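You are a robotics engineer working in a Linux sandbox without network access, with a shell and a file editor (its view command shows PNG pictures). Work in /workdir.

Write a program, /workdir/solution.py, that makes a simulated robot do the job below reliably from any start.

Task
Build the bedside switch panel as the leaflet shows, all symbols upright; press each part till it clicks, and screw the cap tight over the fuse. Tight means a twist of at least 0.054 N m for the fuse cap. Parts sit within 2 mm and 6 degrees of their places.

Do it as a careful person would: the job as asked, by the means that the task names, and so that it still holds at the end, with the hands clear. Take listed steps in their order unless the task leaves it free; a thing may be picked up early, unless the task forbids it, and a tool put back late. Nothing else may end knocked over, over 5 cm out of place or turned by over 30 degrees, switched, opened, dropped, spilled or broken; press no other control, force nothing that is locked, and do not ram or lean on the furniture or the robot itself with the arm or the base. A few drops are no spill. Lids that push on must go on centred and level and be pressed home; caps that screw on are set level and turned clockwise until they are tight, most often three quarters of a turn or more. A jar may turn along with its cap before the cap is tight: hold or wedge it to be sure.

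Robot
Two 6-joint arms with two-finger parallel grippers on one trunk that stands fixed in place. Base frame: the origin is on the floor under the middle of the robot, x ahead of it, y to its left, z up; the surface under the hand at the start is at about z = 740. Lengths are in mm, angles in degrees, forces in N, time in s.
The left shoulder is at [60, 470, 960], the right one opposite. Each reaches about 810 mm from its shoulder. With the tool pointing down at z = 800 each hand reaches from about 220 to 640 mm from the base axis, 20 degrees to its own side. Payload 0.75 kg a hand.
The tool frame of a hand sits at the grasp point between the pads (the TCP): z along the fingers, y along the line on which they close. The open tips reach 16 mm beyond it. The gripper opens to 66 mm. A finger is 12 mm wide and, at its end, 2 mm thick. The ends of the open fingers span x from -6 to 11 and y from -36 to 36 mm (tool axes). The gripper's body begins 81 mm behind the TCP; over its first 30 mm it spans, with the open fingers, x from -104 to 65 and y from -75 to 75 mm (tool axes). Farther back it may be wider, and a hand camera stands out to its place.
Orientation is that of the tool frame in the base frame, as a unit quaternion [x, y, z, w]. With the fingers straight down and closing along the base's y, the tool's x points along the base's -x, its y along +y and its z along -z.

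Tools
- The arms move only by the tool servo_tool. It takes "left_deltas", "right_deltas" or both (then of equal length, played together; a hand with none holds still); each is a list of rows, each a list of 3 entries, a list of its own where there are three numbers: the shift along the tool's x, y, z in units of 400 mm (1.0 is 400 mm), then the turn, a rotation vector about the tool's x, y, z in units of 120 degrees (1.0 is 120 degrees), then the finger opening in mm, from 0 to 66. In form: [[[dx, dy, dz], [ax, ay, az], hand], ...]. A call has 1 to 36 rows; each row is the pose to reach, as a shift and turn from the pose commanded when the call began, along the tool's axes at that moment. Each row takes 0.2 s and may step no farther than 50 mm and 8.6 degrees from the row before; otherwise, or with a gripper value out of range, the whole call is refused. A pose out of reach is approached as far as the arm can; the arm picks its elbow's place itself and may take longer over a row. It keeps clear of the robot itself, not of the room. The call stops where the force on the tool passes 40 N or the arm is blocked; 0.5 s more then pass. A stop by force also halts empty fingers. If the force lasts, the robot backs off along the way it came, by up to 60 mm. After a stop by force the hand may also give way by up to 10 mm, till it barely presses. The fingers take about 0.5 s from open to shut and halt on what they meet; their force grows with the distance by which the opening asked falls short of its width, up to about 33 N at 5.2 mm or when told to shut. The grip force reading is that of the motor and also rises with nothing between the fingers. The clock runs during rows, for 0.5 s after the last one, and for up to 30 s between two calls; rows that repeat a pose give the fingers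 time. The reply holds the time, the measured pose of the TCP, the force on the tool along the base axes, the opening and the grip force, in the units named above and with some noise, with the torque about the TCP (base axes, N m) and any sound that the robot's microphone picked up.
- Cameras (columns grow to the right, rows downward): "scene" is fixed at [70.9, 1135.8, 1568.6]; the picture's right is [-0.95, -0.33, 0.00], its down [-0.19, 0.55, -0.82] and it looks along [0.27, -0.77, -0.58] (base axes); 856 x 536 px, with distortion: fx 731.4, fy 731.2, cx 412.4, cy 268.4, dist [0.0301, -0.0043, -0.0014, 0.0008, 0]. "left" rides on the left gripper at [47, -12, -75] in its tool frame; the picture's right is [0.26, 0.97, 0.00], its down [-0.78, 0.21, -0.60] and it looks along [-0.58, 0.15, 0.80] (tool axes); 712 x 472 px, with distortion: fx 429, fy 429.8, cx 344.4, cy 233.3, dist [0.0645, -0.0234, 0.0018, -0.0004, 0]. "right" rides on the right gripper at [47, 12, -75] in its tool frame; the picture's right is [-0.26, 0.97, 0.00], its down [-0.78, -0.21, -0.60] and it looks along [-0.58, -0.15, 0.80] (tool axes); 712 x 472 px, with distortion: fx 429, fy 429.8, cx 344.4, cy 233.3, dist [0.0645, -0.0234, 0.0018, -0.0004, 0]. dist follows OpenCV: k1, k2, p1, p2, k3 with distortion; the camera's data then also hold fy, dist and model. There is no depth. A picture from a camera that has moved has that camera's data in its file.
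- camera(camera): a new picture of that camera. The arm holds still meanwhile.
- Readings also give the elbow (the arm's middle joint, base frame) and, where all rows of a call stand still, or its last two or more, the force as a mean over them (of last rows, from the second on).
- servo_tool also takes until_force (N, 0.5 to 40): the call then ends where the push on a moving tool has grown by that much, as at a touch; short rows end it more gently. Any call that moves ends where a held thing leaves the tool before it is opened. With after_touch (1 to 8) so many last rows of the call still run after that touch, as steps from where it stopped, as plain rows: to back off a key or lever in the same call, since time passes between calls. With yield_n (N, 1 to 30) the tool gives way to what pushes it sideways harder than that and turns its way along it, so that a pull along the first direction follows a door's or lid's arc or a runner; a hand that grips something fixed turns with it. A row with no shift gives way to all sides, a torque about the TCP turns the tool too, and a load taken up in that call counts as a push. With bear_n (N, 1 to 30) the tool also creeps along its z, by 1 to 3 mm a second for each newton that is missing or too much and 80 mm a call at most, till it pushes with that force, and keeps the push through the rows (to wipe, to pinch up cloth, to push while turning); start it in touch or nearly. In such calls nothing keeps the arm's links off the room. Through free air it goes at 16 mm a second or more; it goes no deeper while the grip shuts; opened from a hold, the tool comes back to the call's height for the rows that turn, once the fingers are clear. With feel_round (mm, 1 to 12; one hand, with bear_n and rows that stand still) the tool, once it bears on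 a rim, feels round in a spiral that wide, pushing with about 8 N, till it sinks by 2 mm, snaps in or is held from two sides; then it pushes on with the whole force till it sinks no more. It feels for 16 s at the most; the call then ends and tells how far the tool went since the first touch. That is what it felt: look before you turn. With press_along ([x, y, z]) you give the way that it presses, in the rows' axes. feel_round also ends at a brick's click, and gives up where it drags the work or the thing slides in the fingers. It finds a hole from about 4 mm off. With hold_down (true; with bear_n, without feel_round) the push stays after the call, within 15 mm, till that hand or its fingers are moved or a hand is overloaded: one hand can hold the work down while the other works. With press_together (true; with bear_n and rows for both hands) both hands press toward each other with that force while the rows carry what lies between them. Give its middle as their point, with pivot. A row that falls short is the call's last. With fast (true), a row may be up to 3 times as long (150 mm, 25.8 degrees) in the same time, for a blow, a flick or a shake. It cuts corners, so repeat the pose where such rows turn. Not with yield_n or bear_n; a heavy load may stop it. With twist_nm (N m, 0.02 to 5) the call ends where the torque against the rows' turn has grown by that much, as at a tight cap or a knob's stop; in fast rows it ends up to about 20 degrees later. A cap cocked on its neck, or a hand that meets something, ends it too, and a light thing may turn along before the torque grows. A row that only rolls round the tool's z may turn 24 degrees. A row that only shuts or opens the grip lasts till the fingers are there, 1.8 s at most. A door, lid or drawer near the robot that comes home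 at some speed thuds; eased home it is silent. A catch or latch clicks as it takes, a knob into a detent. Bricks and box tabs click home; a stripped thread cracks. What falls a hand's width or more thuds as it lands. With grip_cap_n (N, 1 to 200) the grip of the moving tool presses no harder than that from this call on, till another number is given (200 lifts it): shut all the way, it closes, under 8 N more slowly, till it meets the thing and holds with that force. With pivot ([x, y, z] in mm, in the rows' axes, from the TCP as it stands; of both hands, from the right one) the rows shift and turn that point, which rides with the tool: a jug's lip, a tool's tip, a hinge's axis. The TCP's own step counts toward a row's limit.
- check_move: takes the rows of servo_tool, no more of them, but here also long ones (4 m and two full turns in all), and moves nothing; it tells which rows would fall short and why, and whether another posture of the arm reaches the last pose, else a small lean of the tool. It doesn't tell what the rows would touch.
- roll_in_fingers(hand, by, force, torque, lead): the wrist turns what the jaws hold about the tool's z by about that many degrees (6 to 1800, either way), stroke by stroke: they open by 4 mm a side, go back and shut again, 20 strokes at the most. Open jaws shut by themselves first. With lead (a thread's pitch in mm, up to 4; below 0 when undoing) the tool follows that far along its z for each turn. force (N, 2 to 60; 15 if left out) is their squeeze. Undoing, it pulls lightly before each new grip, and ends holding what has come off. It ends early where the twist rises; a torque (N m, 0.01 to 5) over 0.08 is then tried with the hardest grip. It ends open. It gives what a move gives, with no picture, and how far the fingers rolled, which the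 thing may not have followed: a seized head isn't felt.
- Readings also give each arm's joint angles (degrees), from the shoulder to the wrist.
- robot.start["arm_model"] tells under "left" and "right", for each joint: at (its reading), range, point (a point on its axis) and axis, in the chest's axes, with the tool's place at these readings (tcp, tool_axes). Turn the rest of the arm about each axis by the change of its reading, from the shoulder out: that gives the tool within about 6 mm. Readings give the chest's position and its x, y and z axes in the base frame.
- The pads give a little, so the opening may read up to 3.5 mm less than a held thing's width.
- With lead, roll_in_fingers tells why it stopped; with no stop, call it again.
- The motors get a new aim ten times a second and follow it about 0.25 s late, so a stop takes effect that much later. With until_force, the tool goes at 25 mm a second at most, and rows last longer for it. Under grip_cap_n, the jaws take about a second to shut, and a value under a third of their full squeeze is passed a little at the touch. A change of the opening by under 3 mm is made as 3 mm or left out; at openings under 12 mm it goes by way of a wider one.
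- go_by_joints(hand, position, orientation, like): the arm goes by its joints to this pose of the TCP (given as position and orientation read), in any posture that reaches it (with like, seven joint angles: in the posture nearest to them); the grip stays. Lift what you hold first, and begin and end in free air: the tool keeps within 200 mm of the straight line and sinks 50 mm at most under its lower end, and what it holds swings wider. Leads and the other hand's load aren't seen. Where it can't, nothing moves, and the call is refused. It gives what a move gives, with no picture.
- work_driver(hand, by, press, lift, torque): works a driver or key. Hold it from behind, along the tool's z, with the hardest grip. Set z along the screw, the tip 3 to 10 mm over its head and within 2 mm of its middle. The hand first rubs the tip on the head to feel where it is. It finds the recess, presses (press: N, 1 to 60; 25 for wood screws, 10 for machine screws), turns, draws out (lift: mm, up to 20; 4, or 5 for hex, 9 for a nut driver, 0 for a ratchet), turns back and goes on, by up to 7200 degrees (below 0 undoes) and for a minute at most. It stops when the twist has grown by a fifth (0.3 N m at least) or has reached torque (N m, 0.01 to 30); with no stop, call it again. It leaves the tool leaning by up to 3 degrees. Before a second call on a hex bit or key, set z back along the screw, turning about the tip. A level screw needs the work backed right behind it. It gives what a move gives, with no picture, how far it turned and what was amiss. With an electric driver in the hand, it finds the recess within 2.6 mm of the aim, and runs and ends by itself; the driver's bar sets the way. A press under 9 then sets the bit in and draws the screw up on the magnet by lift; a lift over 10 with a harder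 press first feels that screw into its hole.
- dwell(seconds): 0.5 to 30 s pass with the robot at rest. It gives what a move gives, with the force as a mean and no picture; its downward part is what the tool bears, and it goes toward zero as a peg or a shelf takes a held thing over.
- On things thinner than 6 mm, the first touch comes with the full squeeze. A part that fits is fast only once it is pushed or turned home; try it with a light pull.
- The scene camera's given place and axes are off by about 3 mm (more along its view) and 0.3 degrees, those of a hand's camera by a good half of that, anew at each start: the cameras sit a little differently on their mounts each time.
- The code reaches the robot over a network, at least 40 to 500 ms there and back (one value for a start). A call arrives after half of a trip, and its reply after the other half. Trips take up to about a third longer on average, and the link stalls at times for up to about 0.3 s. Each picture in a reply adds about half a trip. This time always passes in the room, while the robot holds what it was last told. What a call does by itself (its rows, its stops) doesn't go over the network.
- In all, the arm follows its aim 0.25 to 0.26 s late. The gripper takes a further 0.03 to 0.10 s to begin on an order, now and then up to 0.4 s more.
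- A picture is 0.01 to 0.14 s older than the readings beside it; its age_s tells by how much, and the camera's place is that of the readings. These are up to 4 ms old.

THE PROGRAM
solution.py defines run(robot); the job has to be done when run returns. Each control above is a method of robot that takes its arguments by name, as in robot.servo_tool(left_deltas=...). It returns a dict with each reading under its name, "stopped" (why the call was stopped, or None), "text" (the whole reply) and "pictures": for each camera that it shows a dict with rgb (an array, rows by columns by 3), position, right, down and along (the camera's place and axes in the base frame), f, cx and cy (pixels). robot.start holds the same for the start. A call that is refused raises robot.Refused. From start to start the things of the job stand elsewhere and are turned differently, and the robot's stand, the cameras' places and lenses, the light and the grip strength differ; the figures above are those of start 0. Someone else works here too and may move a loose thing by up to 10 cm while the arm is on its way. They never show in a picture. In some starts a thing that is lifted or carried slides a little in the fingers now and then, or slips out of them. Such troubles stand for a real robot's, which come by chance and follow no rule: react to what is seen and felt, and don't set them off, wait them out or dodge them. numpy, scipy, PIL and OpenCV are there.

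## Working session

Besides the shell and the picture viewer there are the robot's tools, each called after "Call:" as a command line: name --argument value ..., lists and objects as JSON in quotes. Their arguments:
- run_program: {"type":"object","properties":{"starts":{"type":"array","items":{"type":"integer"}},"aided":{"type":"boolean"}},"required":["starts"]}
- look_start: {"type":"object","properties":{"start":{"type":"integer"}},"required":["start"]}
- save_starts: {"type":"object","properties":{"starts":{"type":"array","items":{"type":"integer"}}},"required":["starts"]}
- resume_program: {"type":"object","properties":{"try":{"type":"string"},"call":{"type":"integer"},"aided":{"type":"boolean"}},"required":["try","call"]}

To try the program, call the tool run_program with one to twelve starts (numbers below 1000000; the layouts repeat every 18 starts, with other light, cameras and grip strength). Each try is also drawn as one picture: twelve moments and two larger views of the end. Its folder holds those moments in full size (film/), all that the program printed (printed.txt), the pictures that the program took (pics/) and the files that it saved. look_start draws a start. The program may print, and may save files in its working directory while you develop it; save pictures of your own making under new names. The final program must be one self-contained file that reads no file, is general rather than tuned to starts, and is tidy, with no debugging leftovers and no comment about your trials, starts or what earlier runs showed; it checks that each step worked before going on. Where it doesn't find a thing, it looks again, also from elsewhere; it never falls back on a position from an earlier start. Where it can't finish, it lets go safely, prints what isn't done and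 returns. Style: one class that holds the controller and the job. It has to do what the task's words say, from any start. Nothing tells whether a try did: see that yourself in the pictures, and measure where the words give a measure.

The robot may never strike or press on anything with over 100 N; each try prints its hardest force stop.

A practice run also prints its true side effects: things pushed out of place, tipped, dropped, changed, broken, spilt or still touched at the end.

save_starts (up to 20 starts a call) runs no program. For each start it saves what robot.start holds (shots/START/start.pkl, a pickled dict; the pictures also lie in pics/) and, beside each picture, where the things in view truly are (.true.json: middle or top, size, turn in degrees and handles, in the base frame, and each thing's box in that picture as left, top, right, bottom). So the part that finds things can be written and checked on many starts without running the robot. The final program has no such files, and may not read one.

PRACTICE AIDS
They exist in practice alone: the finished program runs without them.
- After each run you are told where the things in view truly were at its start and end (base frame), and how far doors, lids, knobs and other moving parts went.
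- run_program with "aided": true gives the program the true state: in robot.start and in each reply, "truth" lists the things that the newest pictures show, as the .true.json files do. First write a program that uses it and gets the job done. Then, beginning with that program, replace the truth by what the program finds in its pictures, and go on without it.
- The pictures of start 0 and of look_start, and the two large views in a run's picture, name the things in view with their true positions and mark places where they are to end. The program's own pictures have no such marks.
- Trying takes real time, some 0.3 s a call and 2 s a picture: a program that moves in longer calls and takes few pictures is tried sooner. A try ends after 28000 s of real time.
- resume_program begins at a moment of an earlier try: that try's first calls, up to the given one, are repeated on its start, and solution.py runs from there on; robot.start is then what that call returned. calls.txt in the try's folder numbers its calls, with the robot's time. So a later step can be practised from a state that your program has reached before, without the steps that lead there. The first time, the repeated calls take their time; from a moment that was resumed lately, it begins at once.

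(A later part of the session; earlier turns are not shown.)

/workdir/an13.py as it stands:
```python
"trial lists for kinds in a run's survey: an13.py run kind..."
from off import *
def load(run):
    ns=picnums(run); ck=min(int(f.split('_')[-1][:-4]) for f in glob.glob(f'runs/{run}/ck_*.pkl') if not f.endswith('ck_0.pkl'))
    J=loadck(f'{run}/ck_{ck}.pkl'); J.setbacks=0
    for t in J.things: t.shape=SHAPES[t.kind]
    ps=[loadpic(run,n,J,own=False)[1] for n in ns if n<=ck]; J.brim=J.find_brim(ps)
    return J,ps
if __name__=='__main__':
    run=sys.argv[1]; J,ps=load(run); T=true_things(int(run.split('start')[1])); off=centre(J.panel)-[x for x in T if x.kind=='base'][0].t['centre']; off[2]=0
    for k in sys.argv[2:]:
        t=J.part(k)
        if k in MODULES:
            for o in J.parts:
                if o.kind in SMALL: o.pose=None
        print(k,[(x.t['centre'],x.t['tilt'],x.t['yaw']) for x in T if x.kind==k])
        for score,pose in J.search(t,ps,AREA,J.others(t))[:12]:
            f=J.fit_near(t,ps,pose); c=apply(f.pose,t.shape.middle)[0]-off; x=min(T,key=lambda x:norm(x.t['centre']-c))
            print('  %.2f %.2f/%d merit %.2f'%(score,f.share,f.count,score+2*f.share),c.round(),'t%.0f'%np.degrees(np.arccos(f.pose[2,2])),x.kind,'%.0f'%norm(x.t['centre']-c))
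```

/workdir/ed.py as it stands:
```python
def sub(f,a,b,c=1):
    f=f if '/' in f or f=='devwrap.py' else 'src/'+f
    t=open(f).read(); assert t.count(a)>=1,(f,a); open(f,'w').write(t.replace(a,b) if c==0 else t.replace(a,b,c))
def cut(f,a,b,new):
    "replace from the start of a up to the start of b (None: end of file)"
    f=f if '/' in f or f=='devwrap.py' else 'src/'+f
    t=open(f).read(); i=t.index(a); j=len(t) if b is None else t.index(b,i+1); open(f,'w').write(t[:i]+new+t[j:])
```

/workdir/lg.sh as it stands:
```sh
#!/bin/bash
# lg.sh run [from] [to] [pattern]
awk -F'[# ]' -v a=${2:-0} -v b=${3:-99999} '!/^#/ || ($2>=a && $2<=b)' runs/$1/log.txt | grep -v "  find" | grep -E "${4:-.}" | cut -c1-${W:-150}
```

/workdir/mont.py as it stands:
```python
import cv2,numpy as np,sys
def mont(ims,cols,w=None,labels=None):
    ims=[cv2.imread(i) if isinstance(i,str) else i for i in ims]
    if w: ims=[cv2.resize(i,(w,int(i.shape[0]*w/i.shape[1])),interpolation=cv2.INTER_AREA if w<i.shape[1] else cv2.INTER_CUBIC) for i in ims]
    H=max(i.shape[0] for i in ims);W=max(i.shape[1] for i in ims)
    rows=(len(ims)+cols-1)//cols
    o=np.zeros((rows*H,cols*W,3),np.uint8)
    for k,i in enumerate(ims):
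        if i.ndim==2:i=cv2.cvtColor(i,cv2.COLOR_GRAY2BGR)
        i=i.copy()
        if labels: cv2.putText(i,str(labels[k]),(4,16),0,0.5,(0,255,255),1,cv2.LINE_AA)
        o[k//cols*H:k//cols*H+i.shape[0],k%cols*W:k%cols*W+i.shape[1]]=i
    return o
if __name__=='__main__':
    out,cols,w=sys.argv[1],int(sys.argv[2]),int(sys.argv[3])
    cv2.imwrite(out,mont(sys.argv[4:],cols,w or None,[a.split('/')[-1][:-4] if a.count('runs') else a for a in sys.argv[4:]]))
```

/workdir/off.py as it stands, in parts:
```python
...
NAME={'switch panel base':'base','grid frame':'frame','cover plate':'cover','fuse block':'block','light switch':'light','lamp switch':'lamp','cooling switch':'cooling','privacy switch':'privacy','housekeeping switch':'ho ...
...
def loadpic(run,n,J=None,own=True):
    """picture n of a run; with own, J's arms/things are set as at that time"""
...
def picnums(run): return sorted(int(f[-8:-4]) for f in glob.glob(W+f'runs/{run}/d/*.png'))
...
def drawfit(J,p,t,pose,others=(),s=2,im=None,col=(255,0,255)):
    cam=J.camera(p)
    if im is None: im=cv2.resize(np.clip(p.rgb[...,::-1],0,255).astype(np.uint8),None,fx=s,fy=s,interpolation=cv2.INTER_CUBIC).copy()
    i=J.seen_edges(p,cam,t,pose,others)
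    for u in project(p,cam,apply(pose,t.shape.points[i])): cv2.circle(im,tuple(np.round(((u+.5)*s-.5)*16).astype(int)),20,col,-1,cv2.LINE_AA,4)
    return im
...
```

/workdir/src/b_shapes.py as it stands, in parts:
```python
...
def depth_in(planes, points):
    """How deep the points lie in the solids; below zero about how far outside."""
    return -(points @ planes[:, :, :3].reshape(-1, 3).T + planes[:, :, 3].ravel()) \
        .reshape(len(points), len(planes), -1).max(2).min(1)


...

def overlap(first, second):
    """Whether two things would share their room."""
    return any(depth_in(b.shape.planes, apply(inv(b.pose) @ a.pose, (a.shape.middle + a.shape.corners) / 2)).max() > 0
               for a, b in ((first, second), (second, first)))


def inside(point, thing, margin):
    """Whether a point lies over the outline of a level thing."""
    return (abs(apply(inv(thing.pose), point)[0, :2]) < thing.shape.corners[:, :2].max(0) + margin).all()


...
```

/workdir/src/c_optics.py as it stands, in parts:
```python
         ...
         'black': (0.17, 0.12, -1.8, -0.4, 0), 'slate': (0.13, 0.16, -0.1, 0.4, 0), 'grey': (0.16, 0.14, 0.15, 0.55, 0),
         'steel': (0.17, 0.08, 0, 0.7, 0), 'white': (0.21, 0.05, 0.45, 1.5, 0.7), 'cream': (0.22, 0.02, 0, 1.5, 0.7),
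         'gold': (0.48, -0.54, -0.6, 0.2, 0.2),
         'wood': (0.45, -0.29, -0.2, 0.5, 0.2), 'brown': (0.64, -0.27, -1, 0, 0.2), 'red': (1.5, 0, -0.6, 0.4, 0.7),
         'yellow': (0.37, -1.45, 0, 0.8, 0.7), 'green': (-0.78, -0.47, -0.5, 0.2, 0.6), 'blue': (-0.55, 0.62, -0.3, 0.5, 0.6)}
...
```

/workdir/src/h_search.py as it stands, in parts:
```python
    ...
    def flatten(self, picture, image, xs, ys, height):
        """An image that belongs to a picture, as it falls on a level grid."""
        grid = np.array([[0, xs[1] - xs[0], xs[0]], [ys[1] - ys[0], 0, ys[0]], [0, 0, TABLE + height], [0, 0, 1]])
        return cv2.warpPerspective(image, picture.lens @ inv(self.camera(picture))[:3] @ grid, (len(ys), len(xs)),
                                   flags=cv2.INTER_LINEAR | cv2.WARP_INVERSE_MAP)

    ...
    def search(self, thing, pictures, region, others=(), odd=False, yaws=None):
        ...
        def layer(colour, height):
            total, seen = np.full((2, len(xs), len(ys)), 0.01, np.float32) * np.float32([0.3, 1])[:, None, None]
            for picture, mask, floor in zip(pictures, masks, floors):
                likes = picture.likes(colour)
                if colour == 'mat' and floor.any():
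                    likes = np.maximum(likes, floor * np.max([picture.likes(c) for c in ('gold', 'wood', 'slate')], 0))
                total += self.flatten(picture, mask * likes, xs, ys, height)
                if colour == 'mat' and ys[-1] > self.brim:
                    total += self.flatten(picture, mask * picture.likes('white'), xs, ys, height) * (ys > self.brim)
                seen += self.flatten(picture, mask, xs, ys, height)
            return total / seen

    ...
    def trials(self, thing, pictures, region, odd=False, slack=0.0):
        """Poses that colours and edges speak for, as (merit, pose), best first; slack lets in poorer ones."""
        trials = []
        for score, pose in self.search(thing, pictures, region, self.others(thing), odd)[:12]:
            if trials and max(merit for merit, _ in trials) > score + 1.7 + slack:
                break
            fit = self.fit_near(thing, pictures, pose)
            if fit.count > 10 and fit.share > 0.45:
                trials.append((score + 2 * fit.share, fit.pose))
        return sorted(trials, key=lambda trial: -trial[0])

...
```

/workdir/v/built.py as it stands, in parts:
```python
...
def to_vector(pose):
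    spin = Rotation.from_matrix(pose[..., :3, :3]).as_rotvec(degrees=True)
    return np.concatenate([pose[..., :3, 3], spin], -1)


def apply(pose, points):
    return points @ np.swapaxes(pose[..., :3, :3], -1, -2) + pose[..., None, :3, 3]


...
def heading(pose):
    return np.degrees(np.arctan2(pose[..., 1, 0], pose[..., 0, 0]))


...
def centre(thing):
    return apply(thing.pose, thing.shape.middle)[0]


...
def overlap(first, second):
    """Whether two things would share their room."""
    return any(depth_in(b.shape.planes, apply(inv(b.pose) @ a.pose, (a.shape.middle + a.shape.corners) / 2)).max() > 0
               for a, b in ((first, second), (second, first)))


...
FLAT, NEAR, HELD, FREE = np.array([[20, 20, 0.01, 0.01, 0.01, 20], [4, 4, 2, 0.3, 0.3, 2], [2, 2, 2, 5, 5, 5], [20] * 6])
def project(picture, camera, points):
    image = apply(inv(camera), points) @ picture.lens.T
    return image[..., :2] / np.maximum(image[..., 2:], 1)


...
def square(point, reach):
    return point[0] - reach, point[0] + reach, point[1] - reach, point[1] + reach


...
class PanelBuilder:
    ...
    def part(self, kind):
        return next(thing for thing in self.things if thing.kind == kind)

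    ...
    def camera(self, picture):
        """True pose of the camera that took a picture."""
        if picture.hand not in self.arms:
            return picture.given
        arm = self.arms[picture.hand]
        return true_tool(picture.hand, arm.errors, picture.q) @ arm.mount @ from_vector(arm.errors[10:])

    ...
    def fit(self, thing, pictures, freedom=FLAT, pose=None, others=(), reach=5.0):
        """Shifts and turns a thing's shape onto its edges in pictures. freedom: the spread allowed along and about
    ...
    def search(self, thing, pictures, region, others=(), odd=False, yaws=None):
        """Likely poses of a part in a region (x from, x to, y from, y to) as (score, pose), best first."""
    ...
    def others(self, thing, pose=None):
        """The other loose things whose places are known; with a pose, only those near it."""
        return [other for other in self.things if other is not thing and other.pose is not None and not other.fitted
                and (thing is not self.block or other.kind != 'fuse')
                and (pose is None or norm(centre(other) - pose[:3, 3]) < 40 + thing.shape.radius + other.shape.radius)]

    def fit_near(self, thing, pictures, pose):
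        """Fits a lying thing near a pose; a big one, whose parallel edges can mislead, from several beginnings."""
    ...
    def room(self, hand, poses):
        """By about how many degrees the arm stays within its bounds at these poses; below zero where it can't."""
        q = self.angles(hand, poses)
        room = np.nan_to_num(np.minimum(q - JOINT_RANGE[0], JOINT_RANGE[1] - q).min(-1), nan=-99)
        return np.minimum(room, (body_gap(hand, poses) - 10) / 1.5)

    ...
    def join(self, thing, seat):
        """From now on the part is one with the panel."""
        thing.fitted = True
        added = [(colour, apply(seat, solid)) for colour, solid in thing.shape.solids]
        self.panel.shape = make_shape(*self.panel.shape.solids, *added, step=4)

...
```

View /workdir/v/m.png

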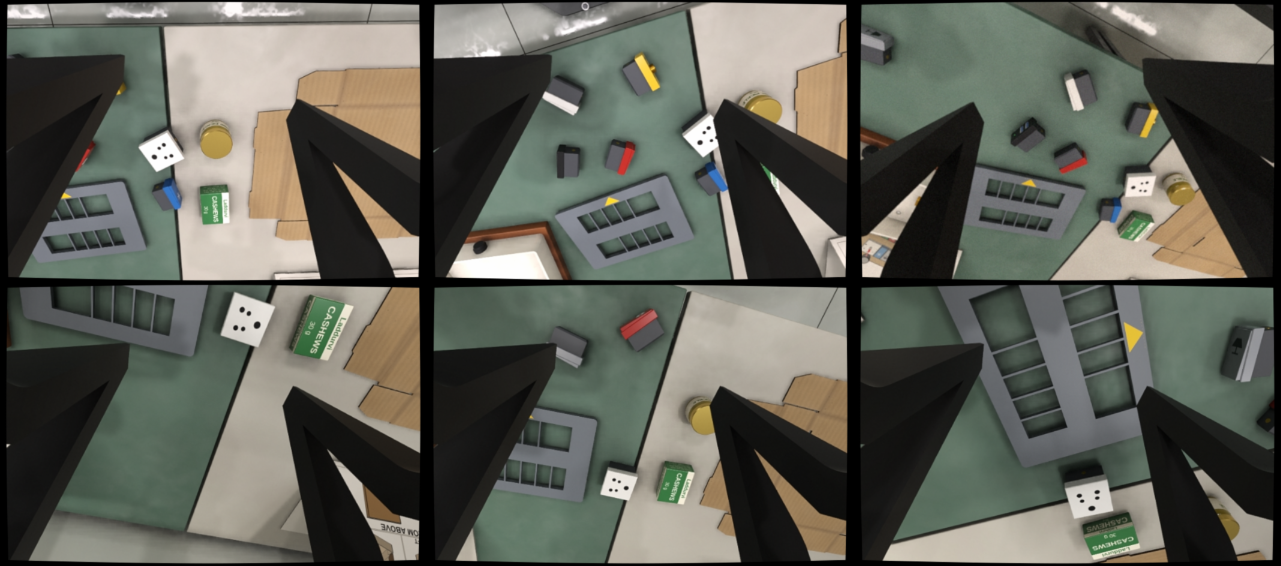

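```bash
cd /workdir; cat > p1.py <<'E'
from ed import *
sub('h_search.py',"""                total += self.flatten(picture, mask * likes, xs, ys, height)
                if colour == 'mat' and ys[-1] > self.brim:
                    total += self.flatten(picture, mask * picture.likes('white'), xs, ys, height) * (ys > self.brim)
""","""                likes = self.flatten(picture, mask * likes, xs, ys, height)
                if ys[-1] > self.brim:
                    pale = self.flatten(picture, mask * picture.likes('pale'), xs, ys, height) * (ys > self.brim)
                    likes = np.maximum(likes, pale) if colour == 'mat' else likes * (1 - pale)
                total += likes
""")
sub('c_optics.py',"""         'gold': (0.48, -0.54, -0.6, 0.2, 0.2),
""","""         'pale': (0.21, 0.04, 0.3, 0.65, 0), 'gold': (0.48, -0.54, -0.6, 0.2, 0.2),
""")
sub('h_search.py',"odd)[:12]","odd)[:20]")
E
python3 p1.py; (python3 an13.py 045_start10 light > v/o1.txt; python3 an13.py 045_start3 knob >> v/o1.txt) & (python3 an13.py 046_start14 socket > v/o2.txt; python3 an13.py 046_start6 knob >> v/o2.txt); wait; cat v/o1.txt v/o2.txt; W=170 ./lg.sh 046_start6 573 720 | head -30
```

```text
light [([380.0, 134.0, 751.0], 86, 153.0), ([370.0, -22.0, 757.0], 0, -76.0)]
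  0.98 0.31/337 merit 1.60 [ 665. -620.  757.] t0 knob 488
  0.92 0.38/1524 merit 1.68 [658.  68. 757.] t0 base 159
  0.92 0.44/581 merit 1.79 [ 676. -513.  757.] t0 knob 384
  0.90 0.41/1634 merit 1.72 [663.   7. 757.] t0 knob 153
  0.89 0.81/610 merit 2.50 [381. 132. 751.] t86 light 2
  0.83 0.46/1176 merit 1.75 [503. 519. 757.] t0 socket 13
  0.82 0.74/654 merit 2.30 [329. 423. 751.] t86 lamp 3
  0.81 0.46/184 merit 1.72 [ 394. -529.  757.] t0 charger 318
  0.79 0.80/753 merit 2.40 [372. -25. 757.] t0 light 4
  0.77 0.32/1446 merit 1.42 [672. -86. 757.] t0 knob 81
  0.76 0.14/745 merit 1.04 [684. 503. 757.] t0 socket 179
  0.75 0.38/199 merit 1.51 [ 465. -520.  757.] t0 charger 329
knob [([605.0, -220.0, 752.0], 33, -159.0)]
  0.78 0.48/749 merit 1.73 [ 604. -222.  752.] t90 knob 2
  0.76 0.44/730 merit 1.64 [ 602. -221.  753.] t35 knob 4
  0.73 0.39/775 merit 1.52 [ 600. -221.  757.] t0 knob 8
  0.67 0.36/794 merit 1.39 [ 598. -222.  762.] t90 knob 12
  0.67 0.38/802 merit 1.42 [ 599. -224.  763.] t35 knob 13
  0.62 0.62/141 merit 1.85 [280. 474. 752.] t90 light 111
  0.59 0.49/70 merit 1.58 [275. 296. 752.] t90 holder 103
  0.59 0.48/134 merit 1.56 [ 272. -414.  752.] t90 block 137
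  0.58 0.46/188 merit 1.51 [280. 430. 752.] t90 light 80
  0.58 0.54/140 merit 1.65 [ 270. -530.  752.] t90 block 223
  0.57 0.69/134 merit 1.95 [278. 369. 752.] t90 light 70
  0.57 0.40/145 merit 1.38 [278. 474. 747.] t0 light 112
socket [([439.0, 194.0, 756.0], 0, -153.0)]
  0.90 0.74/468 merit 2.37 [ 357. -297.  755.] t0 regulator 6
  0.78 0.69/553 merit 2.15 [438. 191. 755.] t0 socket 3
  0.58 0.33/323 merit 1.24 [ 405. -370.  755.] t0 light 5
  0.56 0.33/380 merit 1.21 [334.  30. 755.] t0 light 5
  0.55 0.33/138 merit 1.20 [ 261. -379.  755.] t0 housekeeping 64
  0.55 0.11/451 merit 0.76 [664. 554. 755.] t0 cooling 387
  0.54 0.15/402 merit 0.84 [664. 497. 755.] t0 cooling 334
  0.51 0.36/182 merit 1.23 [ 261. -506.  755.] t0 housekeeping 97
  0.51 0.26/178 merit 1.02 [ 261. -623.  755.] t0 fuse 197
  0.50 0.44/108 merit 1.39 [ 262. -292.  755.] t0 regulator 95
  0.49 0.17/203 merit 0.82 [255. 549. 755.] t0 socket 400
  0.49 0.34/279 merit 1.16 [303. 595. 755.] t0 socket 423
knob [([492.0, -348.0, 751.0], 83, -22.0)]
  0.81 0.32/706 merit 1.45 [ 671. -161.  752.] t90 regulator 157
  0.81 0.32/741 merit 1.44 [677.  92. 752.] t90 frame 186
  0.80 0.29/797 merit 1.38 [ 666. -180.  752.] t90 regulator 143
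  0.79 0.36/634 merit 1.51 [672.  13. 752.] t90 base 138
  0.75 0.37/299 merit 1.49 [666. -95. 752.] t90 base 130
  0.75 0.38/577 merit 1.51 [670. -36. 752.] t90 base 124
  0.73 0.46/449 merit 1.66 [ 489. -343.  757.] t0 knob 9
  0.72 0.34/824 merit 1.41 [ 675. -174.  748.] t0 regulator 155
  0.72 0.35/755 merit 1.41 [692. 103. 747.] t0 frame 192
  0.71 0.38/946 merit 1.47 [ 675. -221.  748.] t0 regulator 141
  0.71 0.36/733 merit 1.43 [683.  78. 747.] t0 base 183
  0.71 0.38/851 merit 1.47 [ 675. -258.  747.] t0 regulator 141
#573 ==== cover real 997 sim 958
#573   plan knob right lean 0 q [18.0 36.0 95.0 -2.0 50.0 34.0] -> [445.0 -245.0 0.0] y80.0 t0.0 5.9s
#575   observe knob False 0.41/91 [491.5 -340.5 10.0] y160.0 t0.0  moved 0.0 0.0 | true knob d=[-0.5 7.5 6.5] y-22 t83 z735.0
#585   observe knob False 0.42/160 [496.9 -340.5 10.0] y-10.1 t0.0  moved 0.0 0.0 | true knob d=[4.9 7.5 6.5] y-22 t83 z735.0
#627   observe knob False 0.43/186 [493.9 -340.2 10.0] y8.1 t0.0  moved 0.0 0.0 | true knob d=[1.9 7.8 6.5] y-22 t83 z735.0
#669   observe knob False 0.38/182 [488.6 -340.7 10.0] y-3.5 t0.0  moved 0.0 0.0 | true knob d=[-3.4 7.3 6.5] y-22 t83 z735.0
#669 !! SETBACK <run_path>.Setback: it is nowhere to be seen
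#711   observe knob False 0.44/182 [492.9 -340.4 10.0] y9.2 t0.0  moved 0.0 0.0 | true knob d=[0.9 7.6 6.5] y-22 t83 z735.0
```

```bash
cd /workdir; cat crop.py; python3 - <<'E'
from off import *
print([n for n in picnums('046_start6') if 570<n<600])
E
python3 crop.py 046_start6 knob 90 575 577 579 581 583 585
```

```text
"crop.py run n.. : zoom round the held/nearest part with believed outline -> v/m.png"
from off import *
run=sys.argv[1]; kind=sys.argv[2]; R=int(sys.argv[3]); ims=[]
for n in sys.argv[4:]:
    raw=n.endswith('r'); n=int(n.rstrip('r')); J,p=loadpic(run,n)
    for h,a in J.arms.items():
        if a.held is not None: a.held.pose=J.tool(h)@inv(a.grip)
    t=[t for t in J.things if t.kind==kind][0]; s=400/(2*R)
    pose=t.pose if t.pose is not None else J.panel.pose@t.seat
    c=project(p,J.camera(p),apply(pose,t.shape.middle))[0]
    M=np.float32([[s,0,200-s*c[0]],[0,s,200-s*c[1]]]); im=cv2.warpAffine(p.rgb[...,::-1],M,(400,400),flags=cv2.INTER_CUBIC)
    if not raw:
        i=J.seen_edges(p,J.camera(p),t,pose,[])
        for u in project(p,J.camera(p),apply(pose,t.shape.points[i])): cv2.circle(im,tuple(np.round((u-c)*s+200).astype(int)),1,(255,0,255),-1)
    cv2.putText(im,str(n),(4,16),0,.6,(0,255,255),1); ims.append(im)
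while len(ims)%4 and len(ims)>4: ims.append(ims[0]*0)
cv2.imwrite('v/m.png',np.vstack([np.hstack(ims[i:i+4]) for i in range(0,len(ims),4)]))
[575, 577, 579, 581, 583, 585, 588, 590, 592, 594, 596, 598]
```

View /workdir/v/m.png

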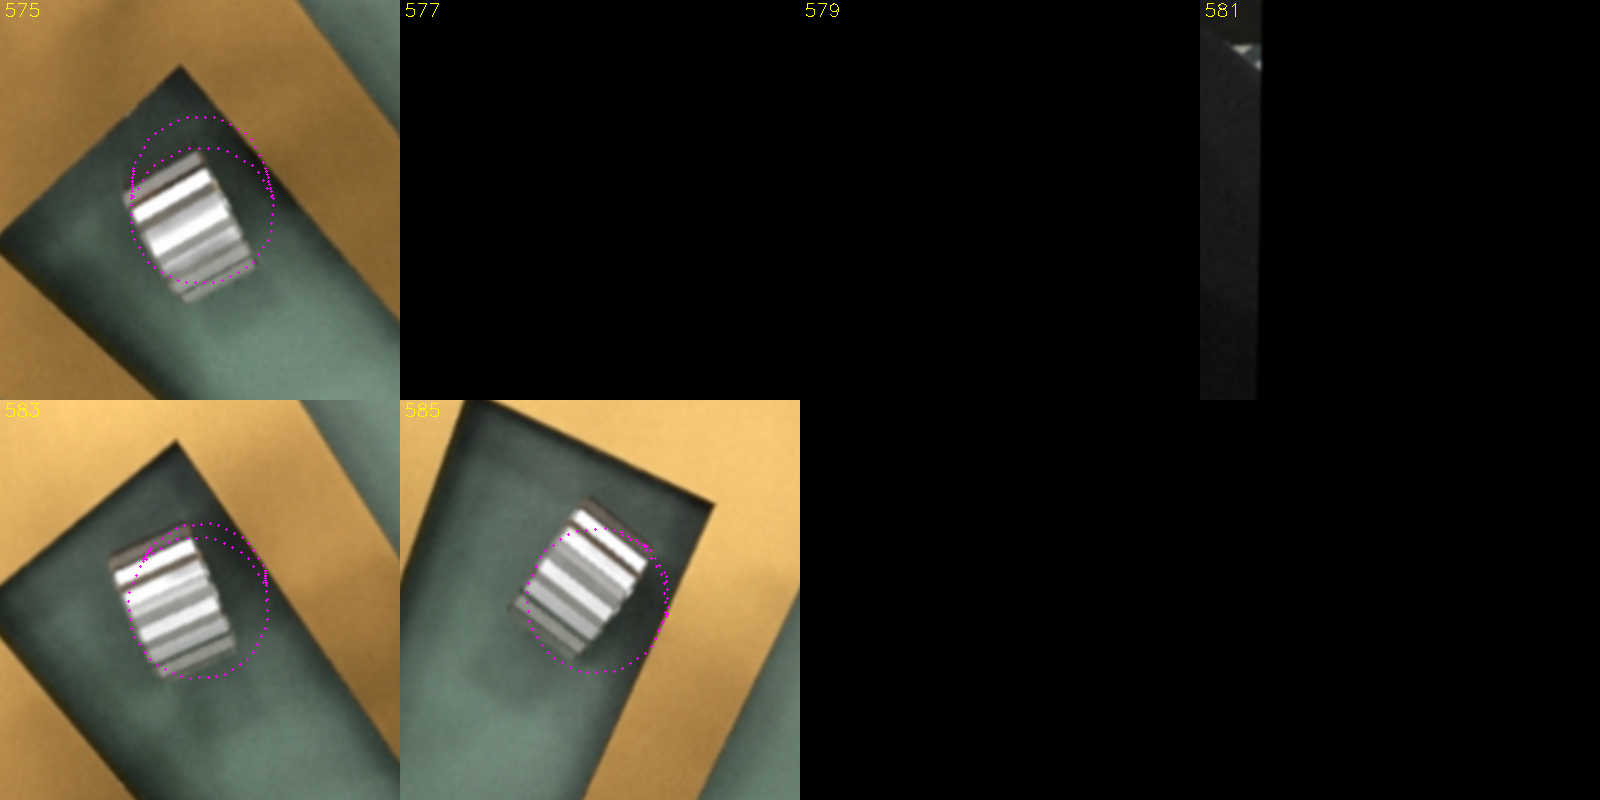

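```bash
cd /workdir; cat > an14.py <<'E'
"close-up benchmark for knob and cap"
from off import *
import re
def cases(runs,every=1):
    for run in runs:
        L=open(f'runs/{run}/log.txt').read()
        ns=sorted({(int(n),k) for n,k in re.findall(r'#(\d+) +observe (knob|cap)',L)})
        for n,k in ns[::every if len(ns)>12 else 1][:14]: yield run,n,k
if __name__=='__main__':
  for run,n,k in cases(sys.argv[1:],2):
    J,p=loadpic(run,n); J.brim=999; t=J.part(k); x=[x for x in p.truth if NAME.get(x['name'])==k]
    if not x or t.fitted: continue
    x=x[0]; c=np.array(x['centre']); out=[]
    if norm(J.camera(p)[:3,3]-c)>260: continue
    t.pose=None
    for score,pose in J.search(t,[p],square(c,28),J.others(t))[:4]:
        f=J.fit_near(t,[p],pose); out.append((score+2*f.share,'%.2f %.2f/%d t%.0f z%.0f d%.0f'%(score,f.share,f.count,np.degrees(np.arccos(np.clip(f.pose[2,2],-1,1))),apply(f.pose,t.shape.middle)[0,2]-c[2],norm((apply(f.pose,t.shape.middle)[0]-c)[:2]))))
    print(run[4:],n,k,'t%d'%x['tilt'],' | '.join(s for _,s in sorted(out)[::-1][:3]))
E
python3 an14.py 046_start6 045_start10 045_start3 > v/o1.txt & python3 an14.py 046_start4 046_start7 045_start0 045_start8 > v/o2.txt; wait; cat v/o1.txt v/o2.txt
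```

```text
start6 575 knob t83 0.79 0.36/92 t0 z6 d8 | 0.83 0.33/93 t90 z11 d5 | 0.75 0.25/92 t35 z12 d8
start6 627 knob t83 0.73 0.49/84 t0 z6 d3 | 0.72 0.49/93 t90 z11 d6 | 0.66 0.37/92 t35 z12 d7
start6 711 knob t83 0.73 0.53/85 t0 z6 d4 | 0.73 0.47/93 t90 z11 d7 | 0.67 0.45/93 t35 z12 d8
start6 755 knob t83 0.79 0.34/93 t90 z11 d4 | 0.70 0.34/93 t35 z12 d2 | 0.72 0.28/92 t0 z6 d4
start6 807 knob t83 0.73 0.58/84 t0 z6 d4 | 0.72 0.48/93 t90 z11 d7 | 0.66 0.39/92 t35 z12 d8
start6 891 knob t83 0.71 0.59/85 t0 z7 d6 | 0.72 0.48/93 t90 z11 d7 | 0.65 0.39/92 t35 z12 d8
start6 975 knob t83 0.73 0.56/84 t0 z6 d4 | 0.73 0.45/93 t90 z11 d7 | 0.66 0.33/92 t35 z12 d8
start6 987 knob t83 0.71 0.54/85 t0 z6 d4 | 0.72 0.50/93 t90 z11 d7 | 0.65 0.38/92 t35 z12 d8
start6 1071 knob t83 0.73 0.62/85 t0 z6 d3 | 0.73 0.46/93 t90 z11 d7 | 0.67 0.40/92 t35 z12 d7
start6 1083 knob t83 0.72 0.55/93 t90 z11 d7 | 0.71 0.54/84 t0 z6 d4 | 0.65 0.42/92 t35 z12 d7
start6 1095 knob t83 0.73 0.47/93 t90 z11 d7 | 0.73 0.43/85 t0 z6 d5 | 0.66 0.36/92 t35 z12 d7
start6 1107 knob t83 0.72 0.53/85 t0 z6 d3 | 0.73 0.49/93 t90 z11 d7 | 0.65 0.41/92 t35 z12 d8
start6 1191 knob t83 0.74 0.52/88 t0 z6 d3 | 0.73 0.48/93 t90 z11 d7 | 0.67 0.41/92 t35 z12 d7
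start6 1275 knob t83 0.74 0.48/88 t0 z6 d3 | 0.73 0.46/93 t90 z11 d7 | 0.67 0.40/91 t35 z12 d7
start10 635 cap t0 0.94 0.72/78 t0 z1 d3 | 0.85 0.37/78 t90 z-0 d4
start10 801 knob t83 0.78 0.64/76 t90 z1 d4 | 0.77 0.51/60 t0 z-3 d3 | 0.40 0.06/37 t90 z1 d40
start10 827 knob t83 0.81 0.57/72 t90 z1 d4 | 0.79 0.46/56 t0 z-4 d3 | 0.33 0.07/66 t0 z-3 d36
start10 856 knob t89 0.77 0.51/94 t90 z-0 d6 | 0.76 0.41/60 t0 z-5 d7 | 0.39 0.09/46 t0 z-5 d38
start10 877 knob t180 0.90 0.68/88 t0 z0 d4 | 0.87 0.38/92 t90 z5 d4
start10 889 knob t180 0.91 0.74/89 t0 z0 d4 | 0.88 0.40/93 t90 z5 d4
start10 901 knob t180 0.91 0.74/92 t0 z0 d4 | 0.88 0.43/92 t90 z5 d4
start3 541 knob t33 0.81 1.00/64 t35 z1 d9 | 0.79 0.60/48 t35 z11 d12 | 0.79 0.44/92 t0 z5 d13
start3 543 knob t33 0.56 0.86/84 t35 z1 d8 | 0.52 0.60/84 t35 z11 d14 | 0.48 0.36/90 t0 z6 d14
start3 599 cap t0 0.91 0.69/77 t0 z0 d6 | 0.82 0.30/78 t90 z-0 d6 | 0.41 0.27/78 t0 z1 d35
start3 760 knob t0 0.41 0.59/92 t0 z0 d6 | 0.49 0.39/93 t90 z5 d9 | 0.35 0.09/74 t90 z5 d31
start4 634 cap t88 0.88 0.62/79 t90 z1 d3 | 0.89 0.43/78 t0 z2 d5
start4 642 cap t88 0.87 0.63/79 t90 z1 d4 | 0.86 0.34/78 t0 z2 d7 | 0.34 0.03/30 t90 z1 d39
start4 650 cap t88 0.81 0.67/78 t90 z1 d3 | 0.77 0.56/77 t0 z2 d4
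start4 654 cap t88 0.91 0.69/78 t90 z1 d4 | 0.91 0.40/77 t0 z2 d3 | 0.34 0.12/25 t90 z11 d38
start4 658 cap t88 0.90 0.68/78 t90 z1 d4 | 0.91 0.39/77 t0 z2 d4 | 0.34 0.23/32 t90 z11 d41
start4 662 cap t88 0.90 0.56/78 t90 z1 d4 | 0.91 0.39/77 t0 z2 d3 | 0.34 0.10/28 t90 z11 d38
start4 666 cap t88 0.90 0.63/78 t90 z1 d4 | 0.91 0.40/77 t0 z2 d3 | 0.35 0.12/24 t90 z11 d39
start4 670 cap t88 0.90 0.58/78 t90 z1 d4 | 0.92 0.39/77 t0 z2 d4 | 0.34 0.24/33 t90 z11 d41
start4 674 cap t88 0.85 0.62/78 t90 z1 d3 | 0.82 0.46/77 t0 z2 d3 | 0.34 0.04/40 t90 z1 d39
start4 678 cap t88 0.84 0.64/78 t90 z1 d3 | 0.82 0.46/77 t0 z2 d3 | 0.34 0.05/39 t90 z1 d39
start4 682 cap t88 0.84 0.68/78 t90 z1 d3 | 0.80 0.48/77 t0 z2 d4 | 0.34 0.05/38 t90 z1 d40
start4 686 cap t88 0.90 0.59/78 t90 z1 d4 | 0.92 0.39/77 t0 z2 d3 | 0.34 0.15/23 t90 z11 d40
start4 690 cap t88 0.90 0.56/78 t90 z1 d3 | 0.91 0.42/76 t0 z2 d3 | 0.34 0.25/33 t90 z11 d41
start4 694 cap t88 0.90 0.63/78 t90 z1 d4 | 0.90 0.38/77 t0 z2 d3 | 0.34 0.24/32 t90 z11 d41
start7 604 knob t0 0.93 0.59/92 t0 z1 d16 | 0.93 0.37/65 t0 z-9 d23 | 0.89 0.37/92 t90 z5 d14
start7 709 cap t88 0.90 0.61/79 t90 z1 d15 | 0.96 0.36/78 t0 z1 d14 | 0.35 0.05/68 t0 z2 d39
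start7 715 cap t88 0.91 0.72/64 t90 z1 d15 | 0.95 0.47/79 t0 z1 d12 | 0.39 0.06/36 t0 z1 d41
start7 717 cap t88 0.91 0.80/79 t90 z1 d16 | 0.96 0.33/78 t0 z2 d14 | 0.49 0.05/42 t0 z2 d41
start7 732 cap t88 0.85 0.71/78 t90 z1 d16 | 0.82 0.42/78 t0 z2 d15
start7 744 cap t0 0.96 0.72/77 t0 z1 d17 | 0.86 0.33/78 t90 z-0 d18 | 0.47 0.07/29 t90 z-0 d42
start7 891 knob t0 0.84 0.51/91 t0 z0 d15 | 0.82 0.32/92 t90 z5 d15 | 0.47 0.06/28 t90 z5 d36
start0 594 cap t0 0.95 0.64/77 t0 z1 d4 | 0.81 0.36/78 t90 z-0 d5 | 0.34 0.05/29 t90 z-0 d39
start0 743 knob t0 0.94 0.57/90 t0 z1 d4 | 0.90 0.37/93 t90 z5 d6 | 0.41 0.03/69 t90 z5 d38
start8 567 knob t0 0.97 0.65/91 t0 z1 d9 | 0.96 0.46/74 t0 z-9 d14 | 0.89 0.32/93 t35 z6 d5
start8 622 cap t0 0.93 0.73/77 t0 z0 d7 | 0.39 0.46/12 t0 z-9 d35 | 0.81 0.25/78 t90 z-0 d5
start8 771 knob t0 0.94 0.58/90 t0 z0 d8 | 0.91 0.25/92 t90 z5 d7 | 0.39 0.04/11 t0 z0 d41
```

```bash
cd /workdir; cat > t.py <<'E'
from off import *
ims=[]
for n in (575,585,627,755):
    J,p=loadpic('046_start6',n); J.brim=999; t=J.part('knob'); x=[x for x in p.truth if x['name']=='regulator knob'][0]; c=np.array(x['centre']); cv=J.part('cover')
    print(n,centre(cv),heading(cv.pose),[(x['centre'],x['yaw']) for x in p.truth if x['name']=='cover plate'])
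    f=J.fit(cv,[p],FLAT,reach=12); print('  refit',f.share,f.count,to_vector(inv(cv.pose)@f.pose))
    t.pose=None
    for score,pose in J.search(t,[p],square(c,28),[])[:4]:
        f=J.fit_near(t,[p],pose); print('  %.2f %.2f/%d t%.0f z%.0f'%(score,f.share,f.count,np.degrees(np.arccos(np.clip(f.pose[2,2],-1,1))),apply(f.pose,t.shape.middle)[0,2]-c[2]),apply(f.pose,t.shape.middle)[0]-c,overlap(Record(shape=t.shape,pose=pose),cv))
        if abs(f.pose[2,2])<.1: best=f.pose
    im=drawfit(J,p,cv,cv.pose,s=2); im=drawfit(J,p,t,best,im=im,col=(0,255,255)); u=project(p,J.camera(p),c[None])[0]*2; ims.append(cv2.getRectSubPix(im,(380,380),tuple(map(float,u))))
cv2.imwrite('v/m.png',np.hstack(ims))
E
python3 t.py
```

```text
575 [ 548.39 -381.55  744.8 ] 7.181619588886071 [([544.0, -383.0, 745.0], 7.0)]
  refit 0.8828076 388 [ 0.14  0.02  0.   -0.   -0.   -0.1 ]
  0.82 0.46/93 t90 z1 [5.41 3.59 0.73] True
  0.77 0.30/92 t0 z-4 [ 7.16 -2.09 -3.5 ] True
585 [ 548.39 -381.55  744.8 ] 7.181619588886071 [([544.0, -383.0, 745.0], 7.0)]
  refit 0.88796437 278 [ 0.17 -0.01  0.   -0.   -0.   -0.02]
  0.73 0.53/93 t90 z1 [6.48 2.64 0.73] True
  0.71 0.47/88 t0 z-4 [ 5.64 -1.29 -3.5 ] True
627 [ 548.39 -381.55  744.8 ] 7.181619588886071 [([544.0, -383.0, 745.0], 7.0)]
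  refit 0.89619726 287 [-0.19 -0.17  0.   -0.   -0.   -0.03]
  0.74 0.62/93 t90 z1 [6.24 2.52 0.73] True
  0.71 0.60/88 t0 z-4 [ 5.54 -0.83 -3.5 ] True
755 [ 548.39 -381.55  744.8 ] 7.181619588886071 [([544.0, -383.0, 745.0], 7.0)]
  refit 0.82243305 300 [ 0.09  0.15  0.   -0.   -0.   -0.02]
  0.67 0.55/93 t90 z1 [4.86 3.22 0.73] True
  0.64 0.31/89 t0 z-3 [ 5.49  3.1  -3.5 ] True
```

View /workdir/v/m.png

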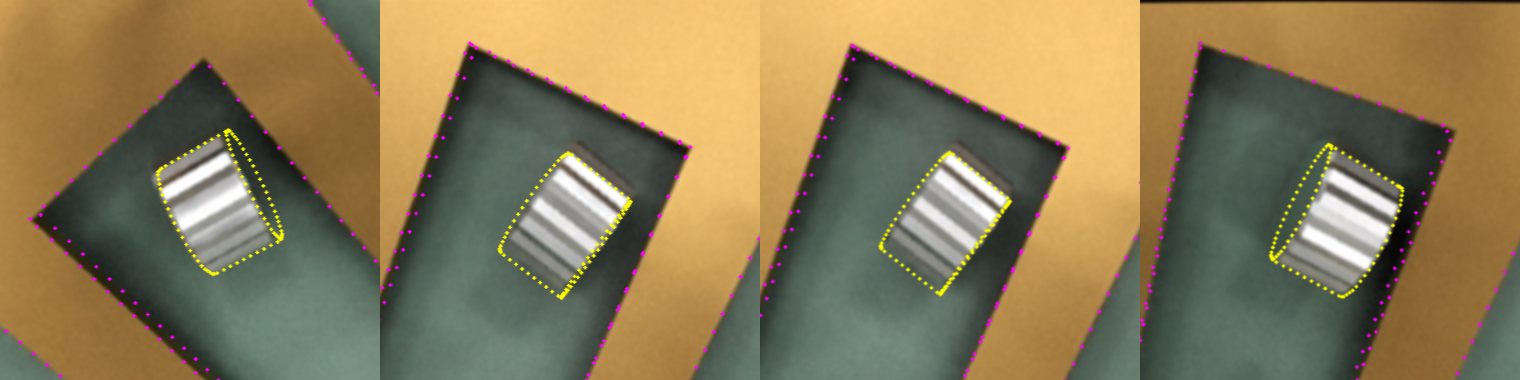

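```bash
cd /workdir; grep -E "knob" runs/045_start10/log.txt runs/045_start3/log.txt | grep -E "hold|observe" | cut -c1-150 | sed 's/runs\///; s/\/log.txt//' | head -24; python3 crop.py 045_start10 knob 75 786 801 827 856; cp v/m.png v/m1.png;  python3 crop.py 045_start3 knob 75 541r 543r 545r 768; python3 -c "
import cv2,numpy as np
a=cv2.imread('v/m1.png'); b=cv2.imread('v/m.png'); cv2.imwrite('v/m.png',np.vstack([a,b]))"
```

```text
045_start10:#786   observe knob True 0.63/78 [617.5 -128.2 11.7] y6.0 t90.0  moved 2.0 1.6 | true knob d=[2.1 5.0 0.7] y85 t87 z736.0
045_start10:#795   hold knob w 22.0 0.74/66 [0.7 -1.4 -2.8 -1.1 0.1 1.1] | true knob d=[3.4 2.6 -2.9] y140 t87 z758.0
045_start10:#801   observe knob True 0.62/76 [509.6 -148.2 11.7] y62.3 t90.0  moved 1.4 2.3 | true knob d=[3.1 3.1 0.7] y134 t83 z735.0
045_start10:#807   hold knob w 22.2 0.78/82 [2.8 0.2 -1.8 -2.1 -6.6 -1.4] | true knob d=[2.3 3.8 -1.7] y133 t83 z760.0
045_start10:#814   observe knob True 0.74/73 [505.6 -148.7 11.7] y61.2 t90.0  moved 2.9 1.2 | true knob d=[2.0 4.8 0.7] y139 t87 z736.0
045_start10:#821   hold knob w 22.0 0.64/78 [0.9 -0.9 0.2 -0.5 -2.0 4.6] | true knob d=[3.4 3.8 -0.7] y141 t88 z758.0
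045_start10:#827   observe knob True 0.58/72 [508.6 -151.1 11.7] y57.8 t90.0  moved 3.4 2.2 | true knob d=[3.6 2.5 0.7] y129 t83 z735.0
045_start10:#835   hold knob w 22.1 0.65/73 [1.6 0.4 -1.1 0.9 1.2 -3.0] | true knob d=[1.0 2.5 -2.4] y131 t83 z758.0
045_start10:#841   observe knob True 0.64/85 [509.7 -148.4 11.7] y61.7 t90.0  moved 1.2 1.7 | true knob d=[3.1 3.0 0.7] y134 t83 z735.0
045_start10:#849   hold knob w 22.2 0.63/75 [0.2 -1.2 -1.1 -1.0 0.5 0.7] | true knob d=[3.1 1.8 -1.1] y132 t83 z758.0
045_start10:#856   observe knob True 0.64/94 [512.8 -146.0 11.7] y59.2 t90.0  moved 3.8 0.8 | true knob d=[2.0 5.6 -0.3] y146 t89 z734.0
045_start10:#865   hold knob w 22.2 0.27/79 [4.5 0.3 -2.7 0.5 1.5 -0.8] | true knob d=[0.3 3.8 -3.4] y87 t89 z756.0
045_start10:#871   observe knob True 0.78/85 [507.3 -155.1 15.0] y166.6 t180.0 known moved 10.5 90.8 | true knob d=[2.3 3.9 0.5] y134 t18
045_start10:#877   observe knob True 0.69/270 [507.1 -154.9 15.0] y76.4 t180.0 known moved 0.3 4.8 | true knob d=[2.1 4.1 0.5] y134 t180 
045_start10:#883   observe knob True 0.69/275 [507.2 -155.0 15.0] y148.0 t180.0 known moved 0.1 3.3 | true knob d=[2.2 4.0 0.5] y134 t180
045_start10:#889   observe knob True 0.68/274 [507.0 -154.9 15.0] y152.3 t180.0 known moved 0.2 9.5 | true knob d=[2.0 4.1 0.5] y134 t180
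045_start10:#895   observe knob True 0.73/268 [507.2 -154.8 15.0] y138.5 t180.0 known moved 0.2 12.5 | true knob d=[2.2 4.2 0.5] y134 t18
045_start10:#901   observe knob True 0.65/274 [507.2 -155.0 15.0] y145.5 t180.0 known moved 0.3 0.3 | true knob d=[2.2 4.0 0.5] y134 t180
045_start10:#907   observe knob True 0.71/270 [507.2 -155.1 15.0] y152.7 t180.0 known moved 0.1 0.2 | true knob d=[2.2 3.9 0.5] y134 t180
045_start3:#541   observe knob True 0.69/272 [609.7 -222.0 6.7] y80.6 t35.0 known moved 5.4 61.0 | true knob d=[4.0 -6.2 0.9] y-159 t33 z
045_start3:#543   observe knob True 0.85/56 [610.4 -222.7 6.7] y75.0 t35.0 known moved 1.0 5.6 | true knob d=[4.3 -6.9 0.9] y-159 t33 z73
045_start3:#550   hold knob w 22.4 0.80/51 [1.8 -0.4 -2.6 -0.4 -0.4 -1.1] | true knob d=[4.5 -5.1 -1.4] y50 t4 z759.0
045_start3:#760   observe knob True 0.59/92 [414.7 -167.0 6.7] y89.9 t35.0 known moved 7.3 170.4 | true knob d=[4.7 -6.3 5.9] y50 t0 z740
045_start3:#768   hold knob w 22.1 0.38/79 [5.8 -1.3 0.6 -5.0 -8.0 2.0] | true knob d=[0.2 -6.2 5.5] y146 t35 z817.0Traceback (most recent call last):
  File "/workdir/crop.py", line 5, in <module>
    raw=n.endswith('r'); n=int(n.rstrip('r')); J,p=loadpic(run,n)
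                                                   ~~~~~~~^^^^^^^
  File "/workdir/off.py", line 51, in loadpic
    e=pickle.load(open(W+f'runs/{run}/d/{n:04d}.pkl','rb'))
                  ~~~~^^^^^^^^^^^^^^^^^^^^^^^^^^^^^^^^^^^^
FileNotFoundError: [Errno 2] No such file or directory: '/workdir/runs/045_start3/d/0545.pkl'
```

```bash
cd /workdir; python3 crop.py 045_start10 knob 60 786r 827r 856r 871r; cp v/m.png v/m1.png;  python3 crop.py 045_start3 knob 60 541r 543r 760 768; python3 -c "
import cv2,numpy as np
a=cv2.imread('v/m1.png'); b=cv2.imread('v/m.png'); cv2.imwrite('v/m.png',np.vstack([a,b]))"
```

```text
(no output)
```

View /workdir/v/m.png

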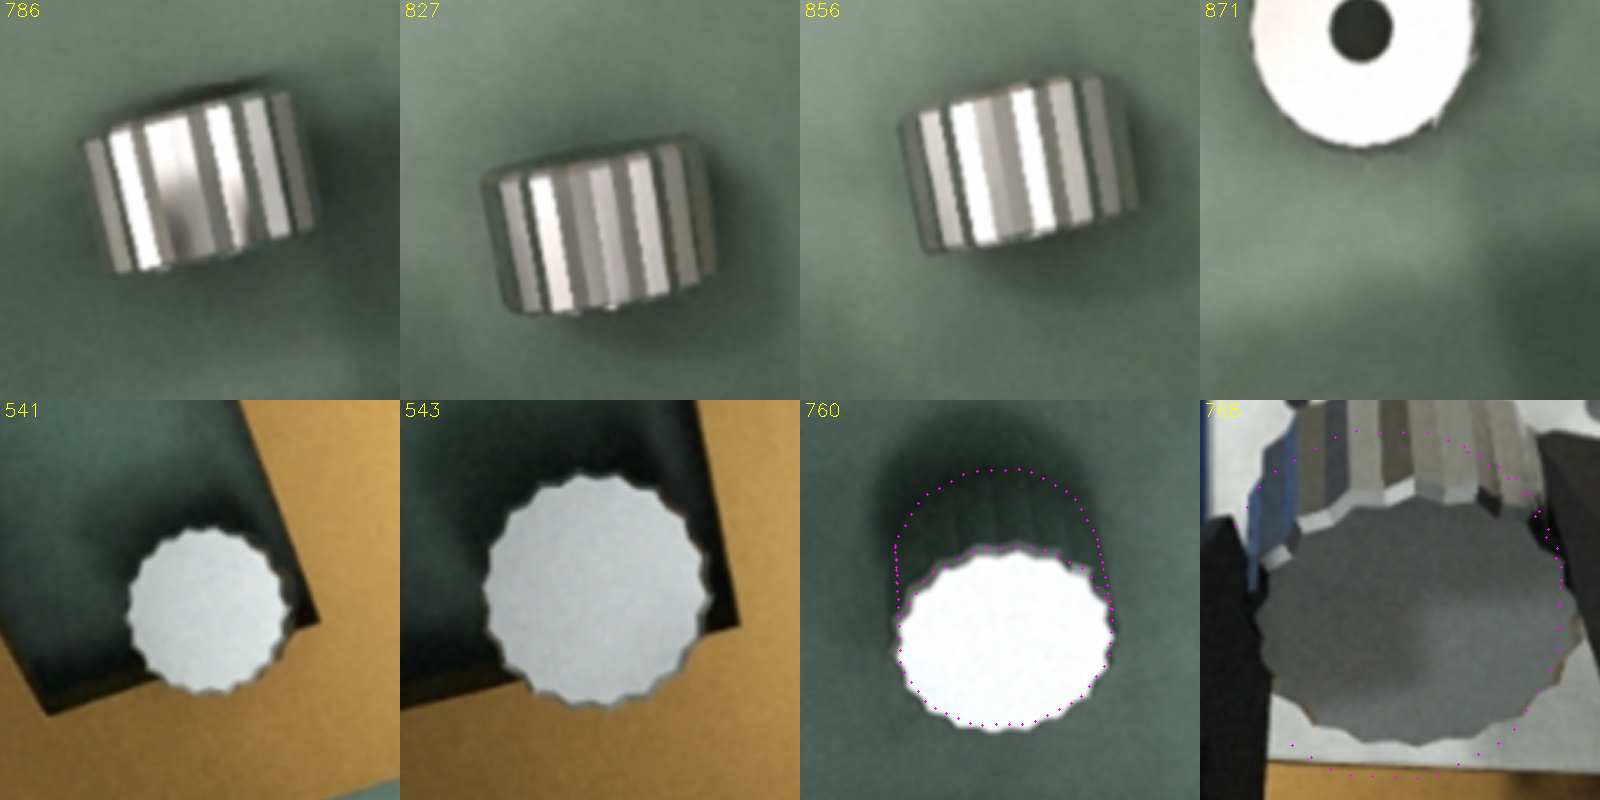

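```bash
cd /workdir; cat > p1.py <<'E'
from ed import *
cut('b_shapes.py',"def overlap(","def inside(",'''def overlap(first, second):
    """Whether two things would share their room."""
    return any(depth_in(b.shape.planes, apply(inv(b.pose) @ a.pose, (a.shape.middle + a.shape.corners) / 2)).max() > 0
               for a, b in ((first, second), (second, first)) if a.shape.radius < 2.5 * b.shape.radius)


''')
sub('c_optics.py',"'steel': (0.17, 0.08, 0, 0.7, 0)","'steel': (0.17, 0.08, -0.2, 1.5, 0)")
sub('./an14.py',"    t.pose=None\n","""    t.pose=None; ps=[p]; L=open(f'runs/{run}/log.txt').read(); prev=max(int(m) for m in re.findall(r'#(\\d+) ',L) if int(m)<n)
    ps+=[loadpic(run,m,J,own=False)[1] for m in picnums(run) if prev<m<n][-2:]
""")
sub('./an14.py',"J.search(t,[p]","J.search(t,ps")
sub('./an14.py',"J.fit_near(t,[p]","J.fit_near(t,ps")
sub('./an14.py',"print(run[4:],n,k,","print(run[4:],n,len(ps),k,")
sub('./an14.py',"[::-1][:3]","[::-1][:2]")
sub('./an14.py',"if not x or t.fitted","if not x or k=='cap' or t.fitted")
E
python3 p1.py; python3 an14.py 046_start6  > v/o1.txt & python3 an14.py 045_start10 045_start3 046_start4 046_start7 045_start0 045_start8 > v/o2.txt; wait; cat v/o1.txt v/o2.txt
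```

```text
start6 575 1 knob t83 0.87 0.48/93 t90 z1 d6 | 0.81 0.36/92 t0 z6 d8
start6 627 2 knob t83 0.81 0.42/186 t90 z1 d5 | 0.76 0.43/186 t90 z11 d3
start6 711 2 knob t83 0.80 0.48/186 t90 z1 d5 | 0.78 0.44/178 t0 z-4 d6
start6 755 1 knob t83 0.83 0.54/93 t90 z1 d6 | 0.82 0.34/93 t90 z11 d4
start6 807 2 knob t83 0.79 0.46/186 t90 z1 d5 | 0.77 0.37/174 t0 z-4 d6
start6 891 2 knob t83 0.79 0.43/186 t90 z1 d5 | 0.78 0.40/176 t0 z-4 d6
start6 975 2 knob t83 0.80 0.47/186 t90 z1 d5 | 0.78 0.46/177 t0 z-3 d6
start6 987 2 knob t83 0.79 0.51/186 t90 z1 d5 | 0.77 0.39/176 t0 z-4 d6
start6 1071 2 knob t83 0.80 0.49/186 t90 z1 d5 | 0.79 0.39/177 t0 z-4 d6
start6 1083 2 knob t83 0.80 0.47/186 t90 z1 d5 | 0.75 0.44/173 t0 z6 d4
start6 1095 2 knob t83 0.80 0.48/186 t90 z1 d5 | 0.78 0.37/176 t0 z-4 d5
start6 1107 2 knob t83 0.79 0.43/186 t90 z1 d5 | 0.78 0.42/177 t0 z-4 d6
start6 1191 2 knob t83 0.81 0.50/186 t90 z1 d5 | 0.77 0.45/174 t0 z6 d9
start6 1275 2 knob t83 0.82 0.47/186 t90 z1 d5 | 0.77 0.48/180 t0 z6 d8
start10 801 1 knob t83 0.79 0.64/76 t90 z1 d4 | 0.78 0.51/60 t0 z-3 d3
start10 827 1 knob t83 0.82 0.57/72 t90 z1 d4 | 0.80 0.46/56 t0 z-4 d3
start10 856 1 knob t89 0.78 0.51/94 t90 z-0 d6 | 0.77 0.41/60 t0 z-5 d7
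start10 877 3 knob t180 0.92 0.72/269 t0 z0 d5 | 0.87 0.40/279 t90 z5 d4
start10 889 3 knob t180 0.92 0.75/269 t0 z0 d5 | 0.88 0.39/279 t90 z5 d4
start10 901 3 knob t180 0.92 0.69/269 t0 z0 d5 | 0.88 0.36/279 t90 z5 d4
start3 541 3 knob t33 0.79 0.71/272 t35 z1 d7 | 0.80 0.43/269 t90 z-0 d7
start3 543 1 knob t33 0.78 0.39/92 t35 z1 d8 | 0.80 0.33/92 t90 z-0 d8
start3 760 1 knob t0 0.83 0.58/92 t0 z0 d6 | 0.83 0.42/92 t90 z5 d9
start7 604 1 knob t0 0.93 0.59/92 t0 z1 d16 | 0.93 0.37/65 t0 z-9 d23
start7 891 1 knob t0 0.88 0.51/91 t0 z0 d15 | 0.85 0.31/86 t90 z5 d15
start0 743 1 knob t0 0.94 0.57/90 t0 z1 d4 | 0.90 0.37/93 t90 z5 d6
start8 567 1 knob t0 0.97 0.65/91 t0 z1 d9 | 0.96 0.46/74 t0 z-9 d14
start8 771 1 knob t0 0.97 0.58/90 t0 z0 d8 | 0.93 0.36/92 t90 z5 d6
```

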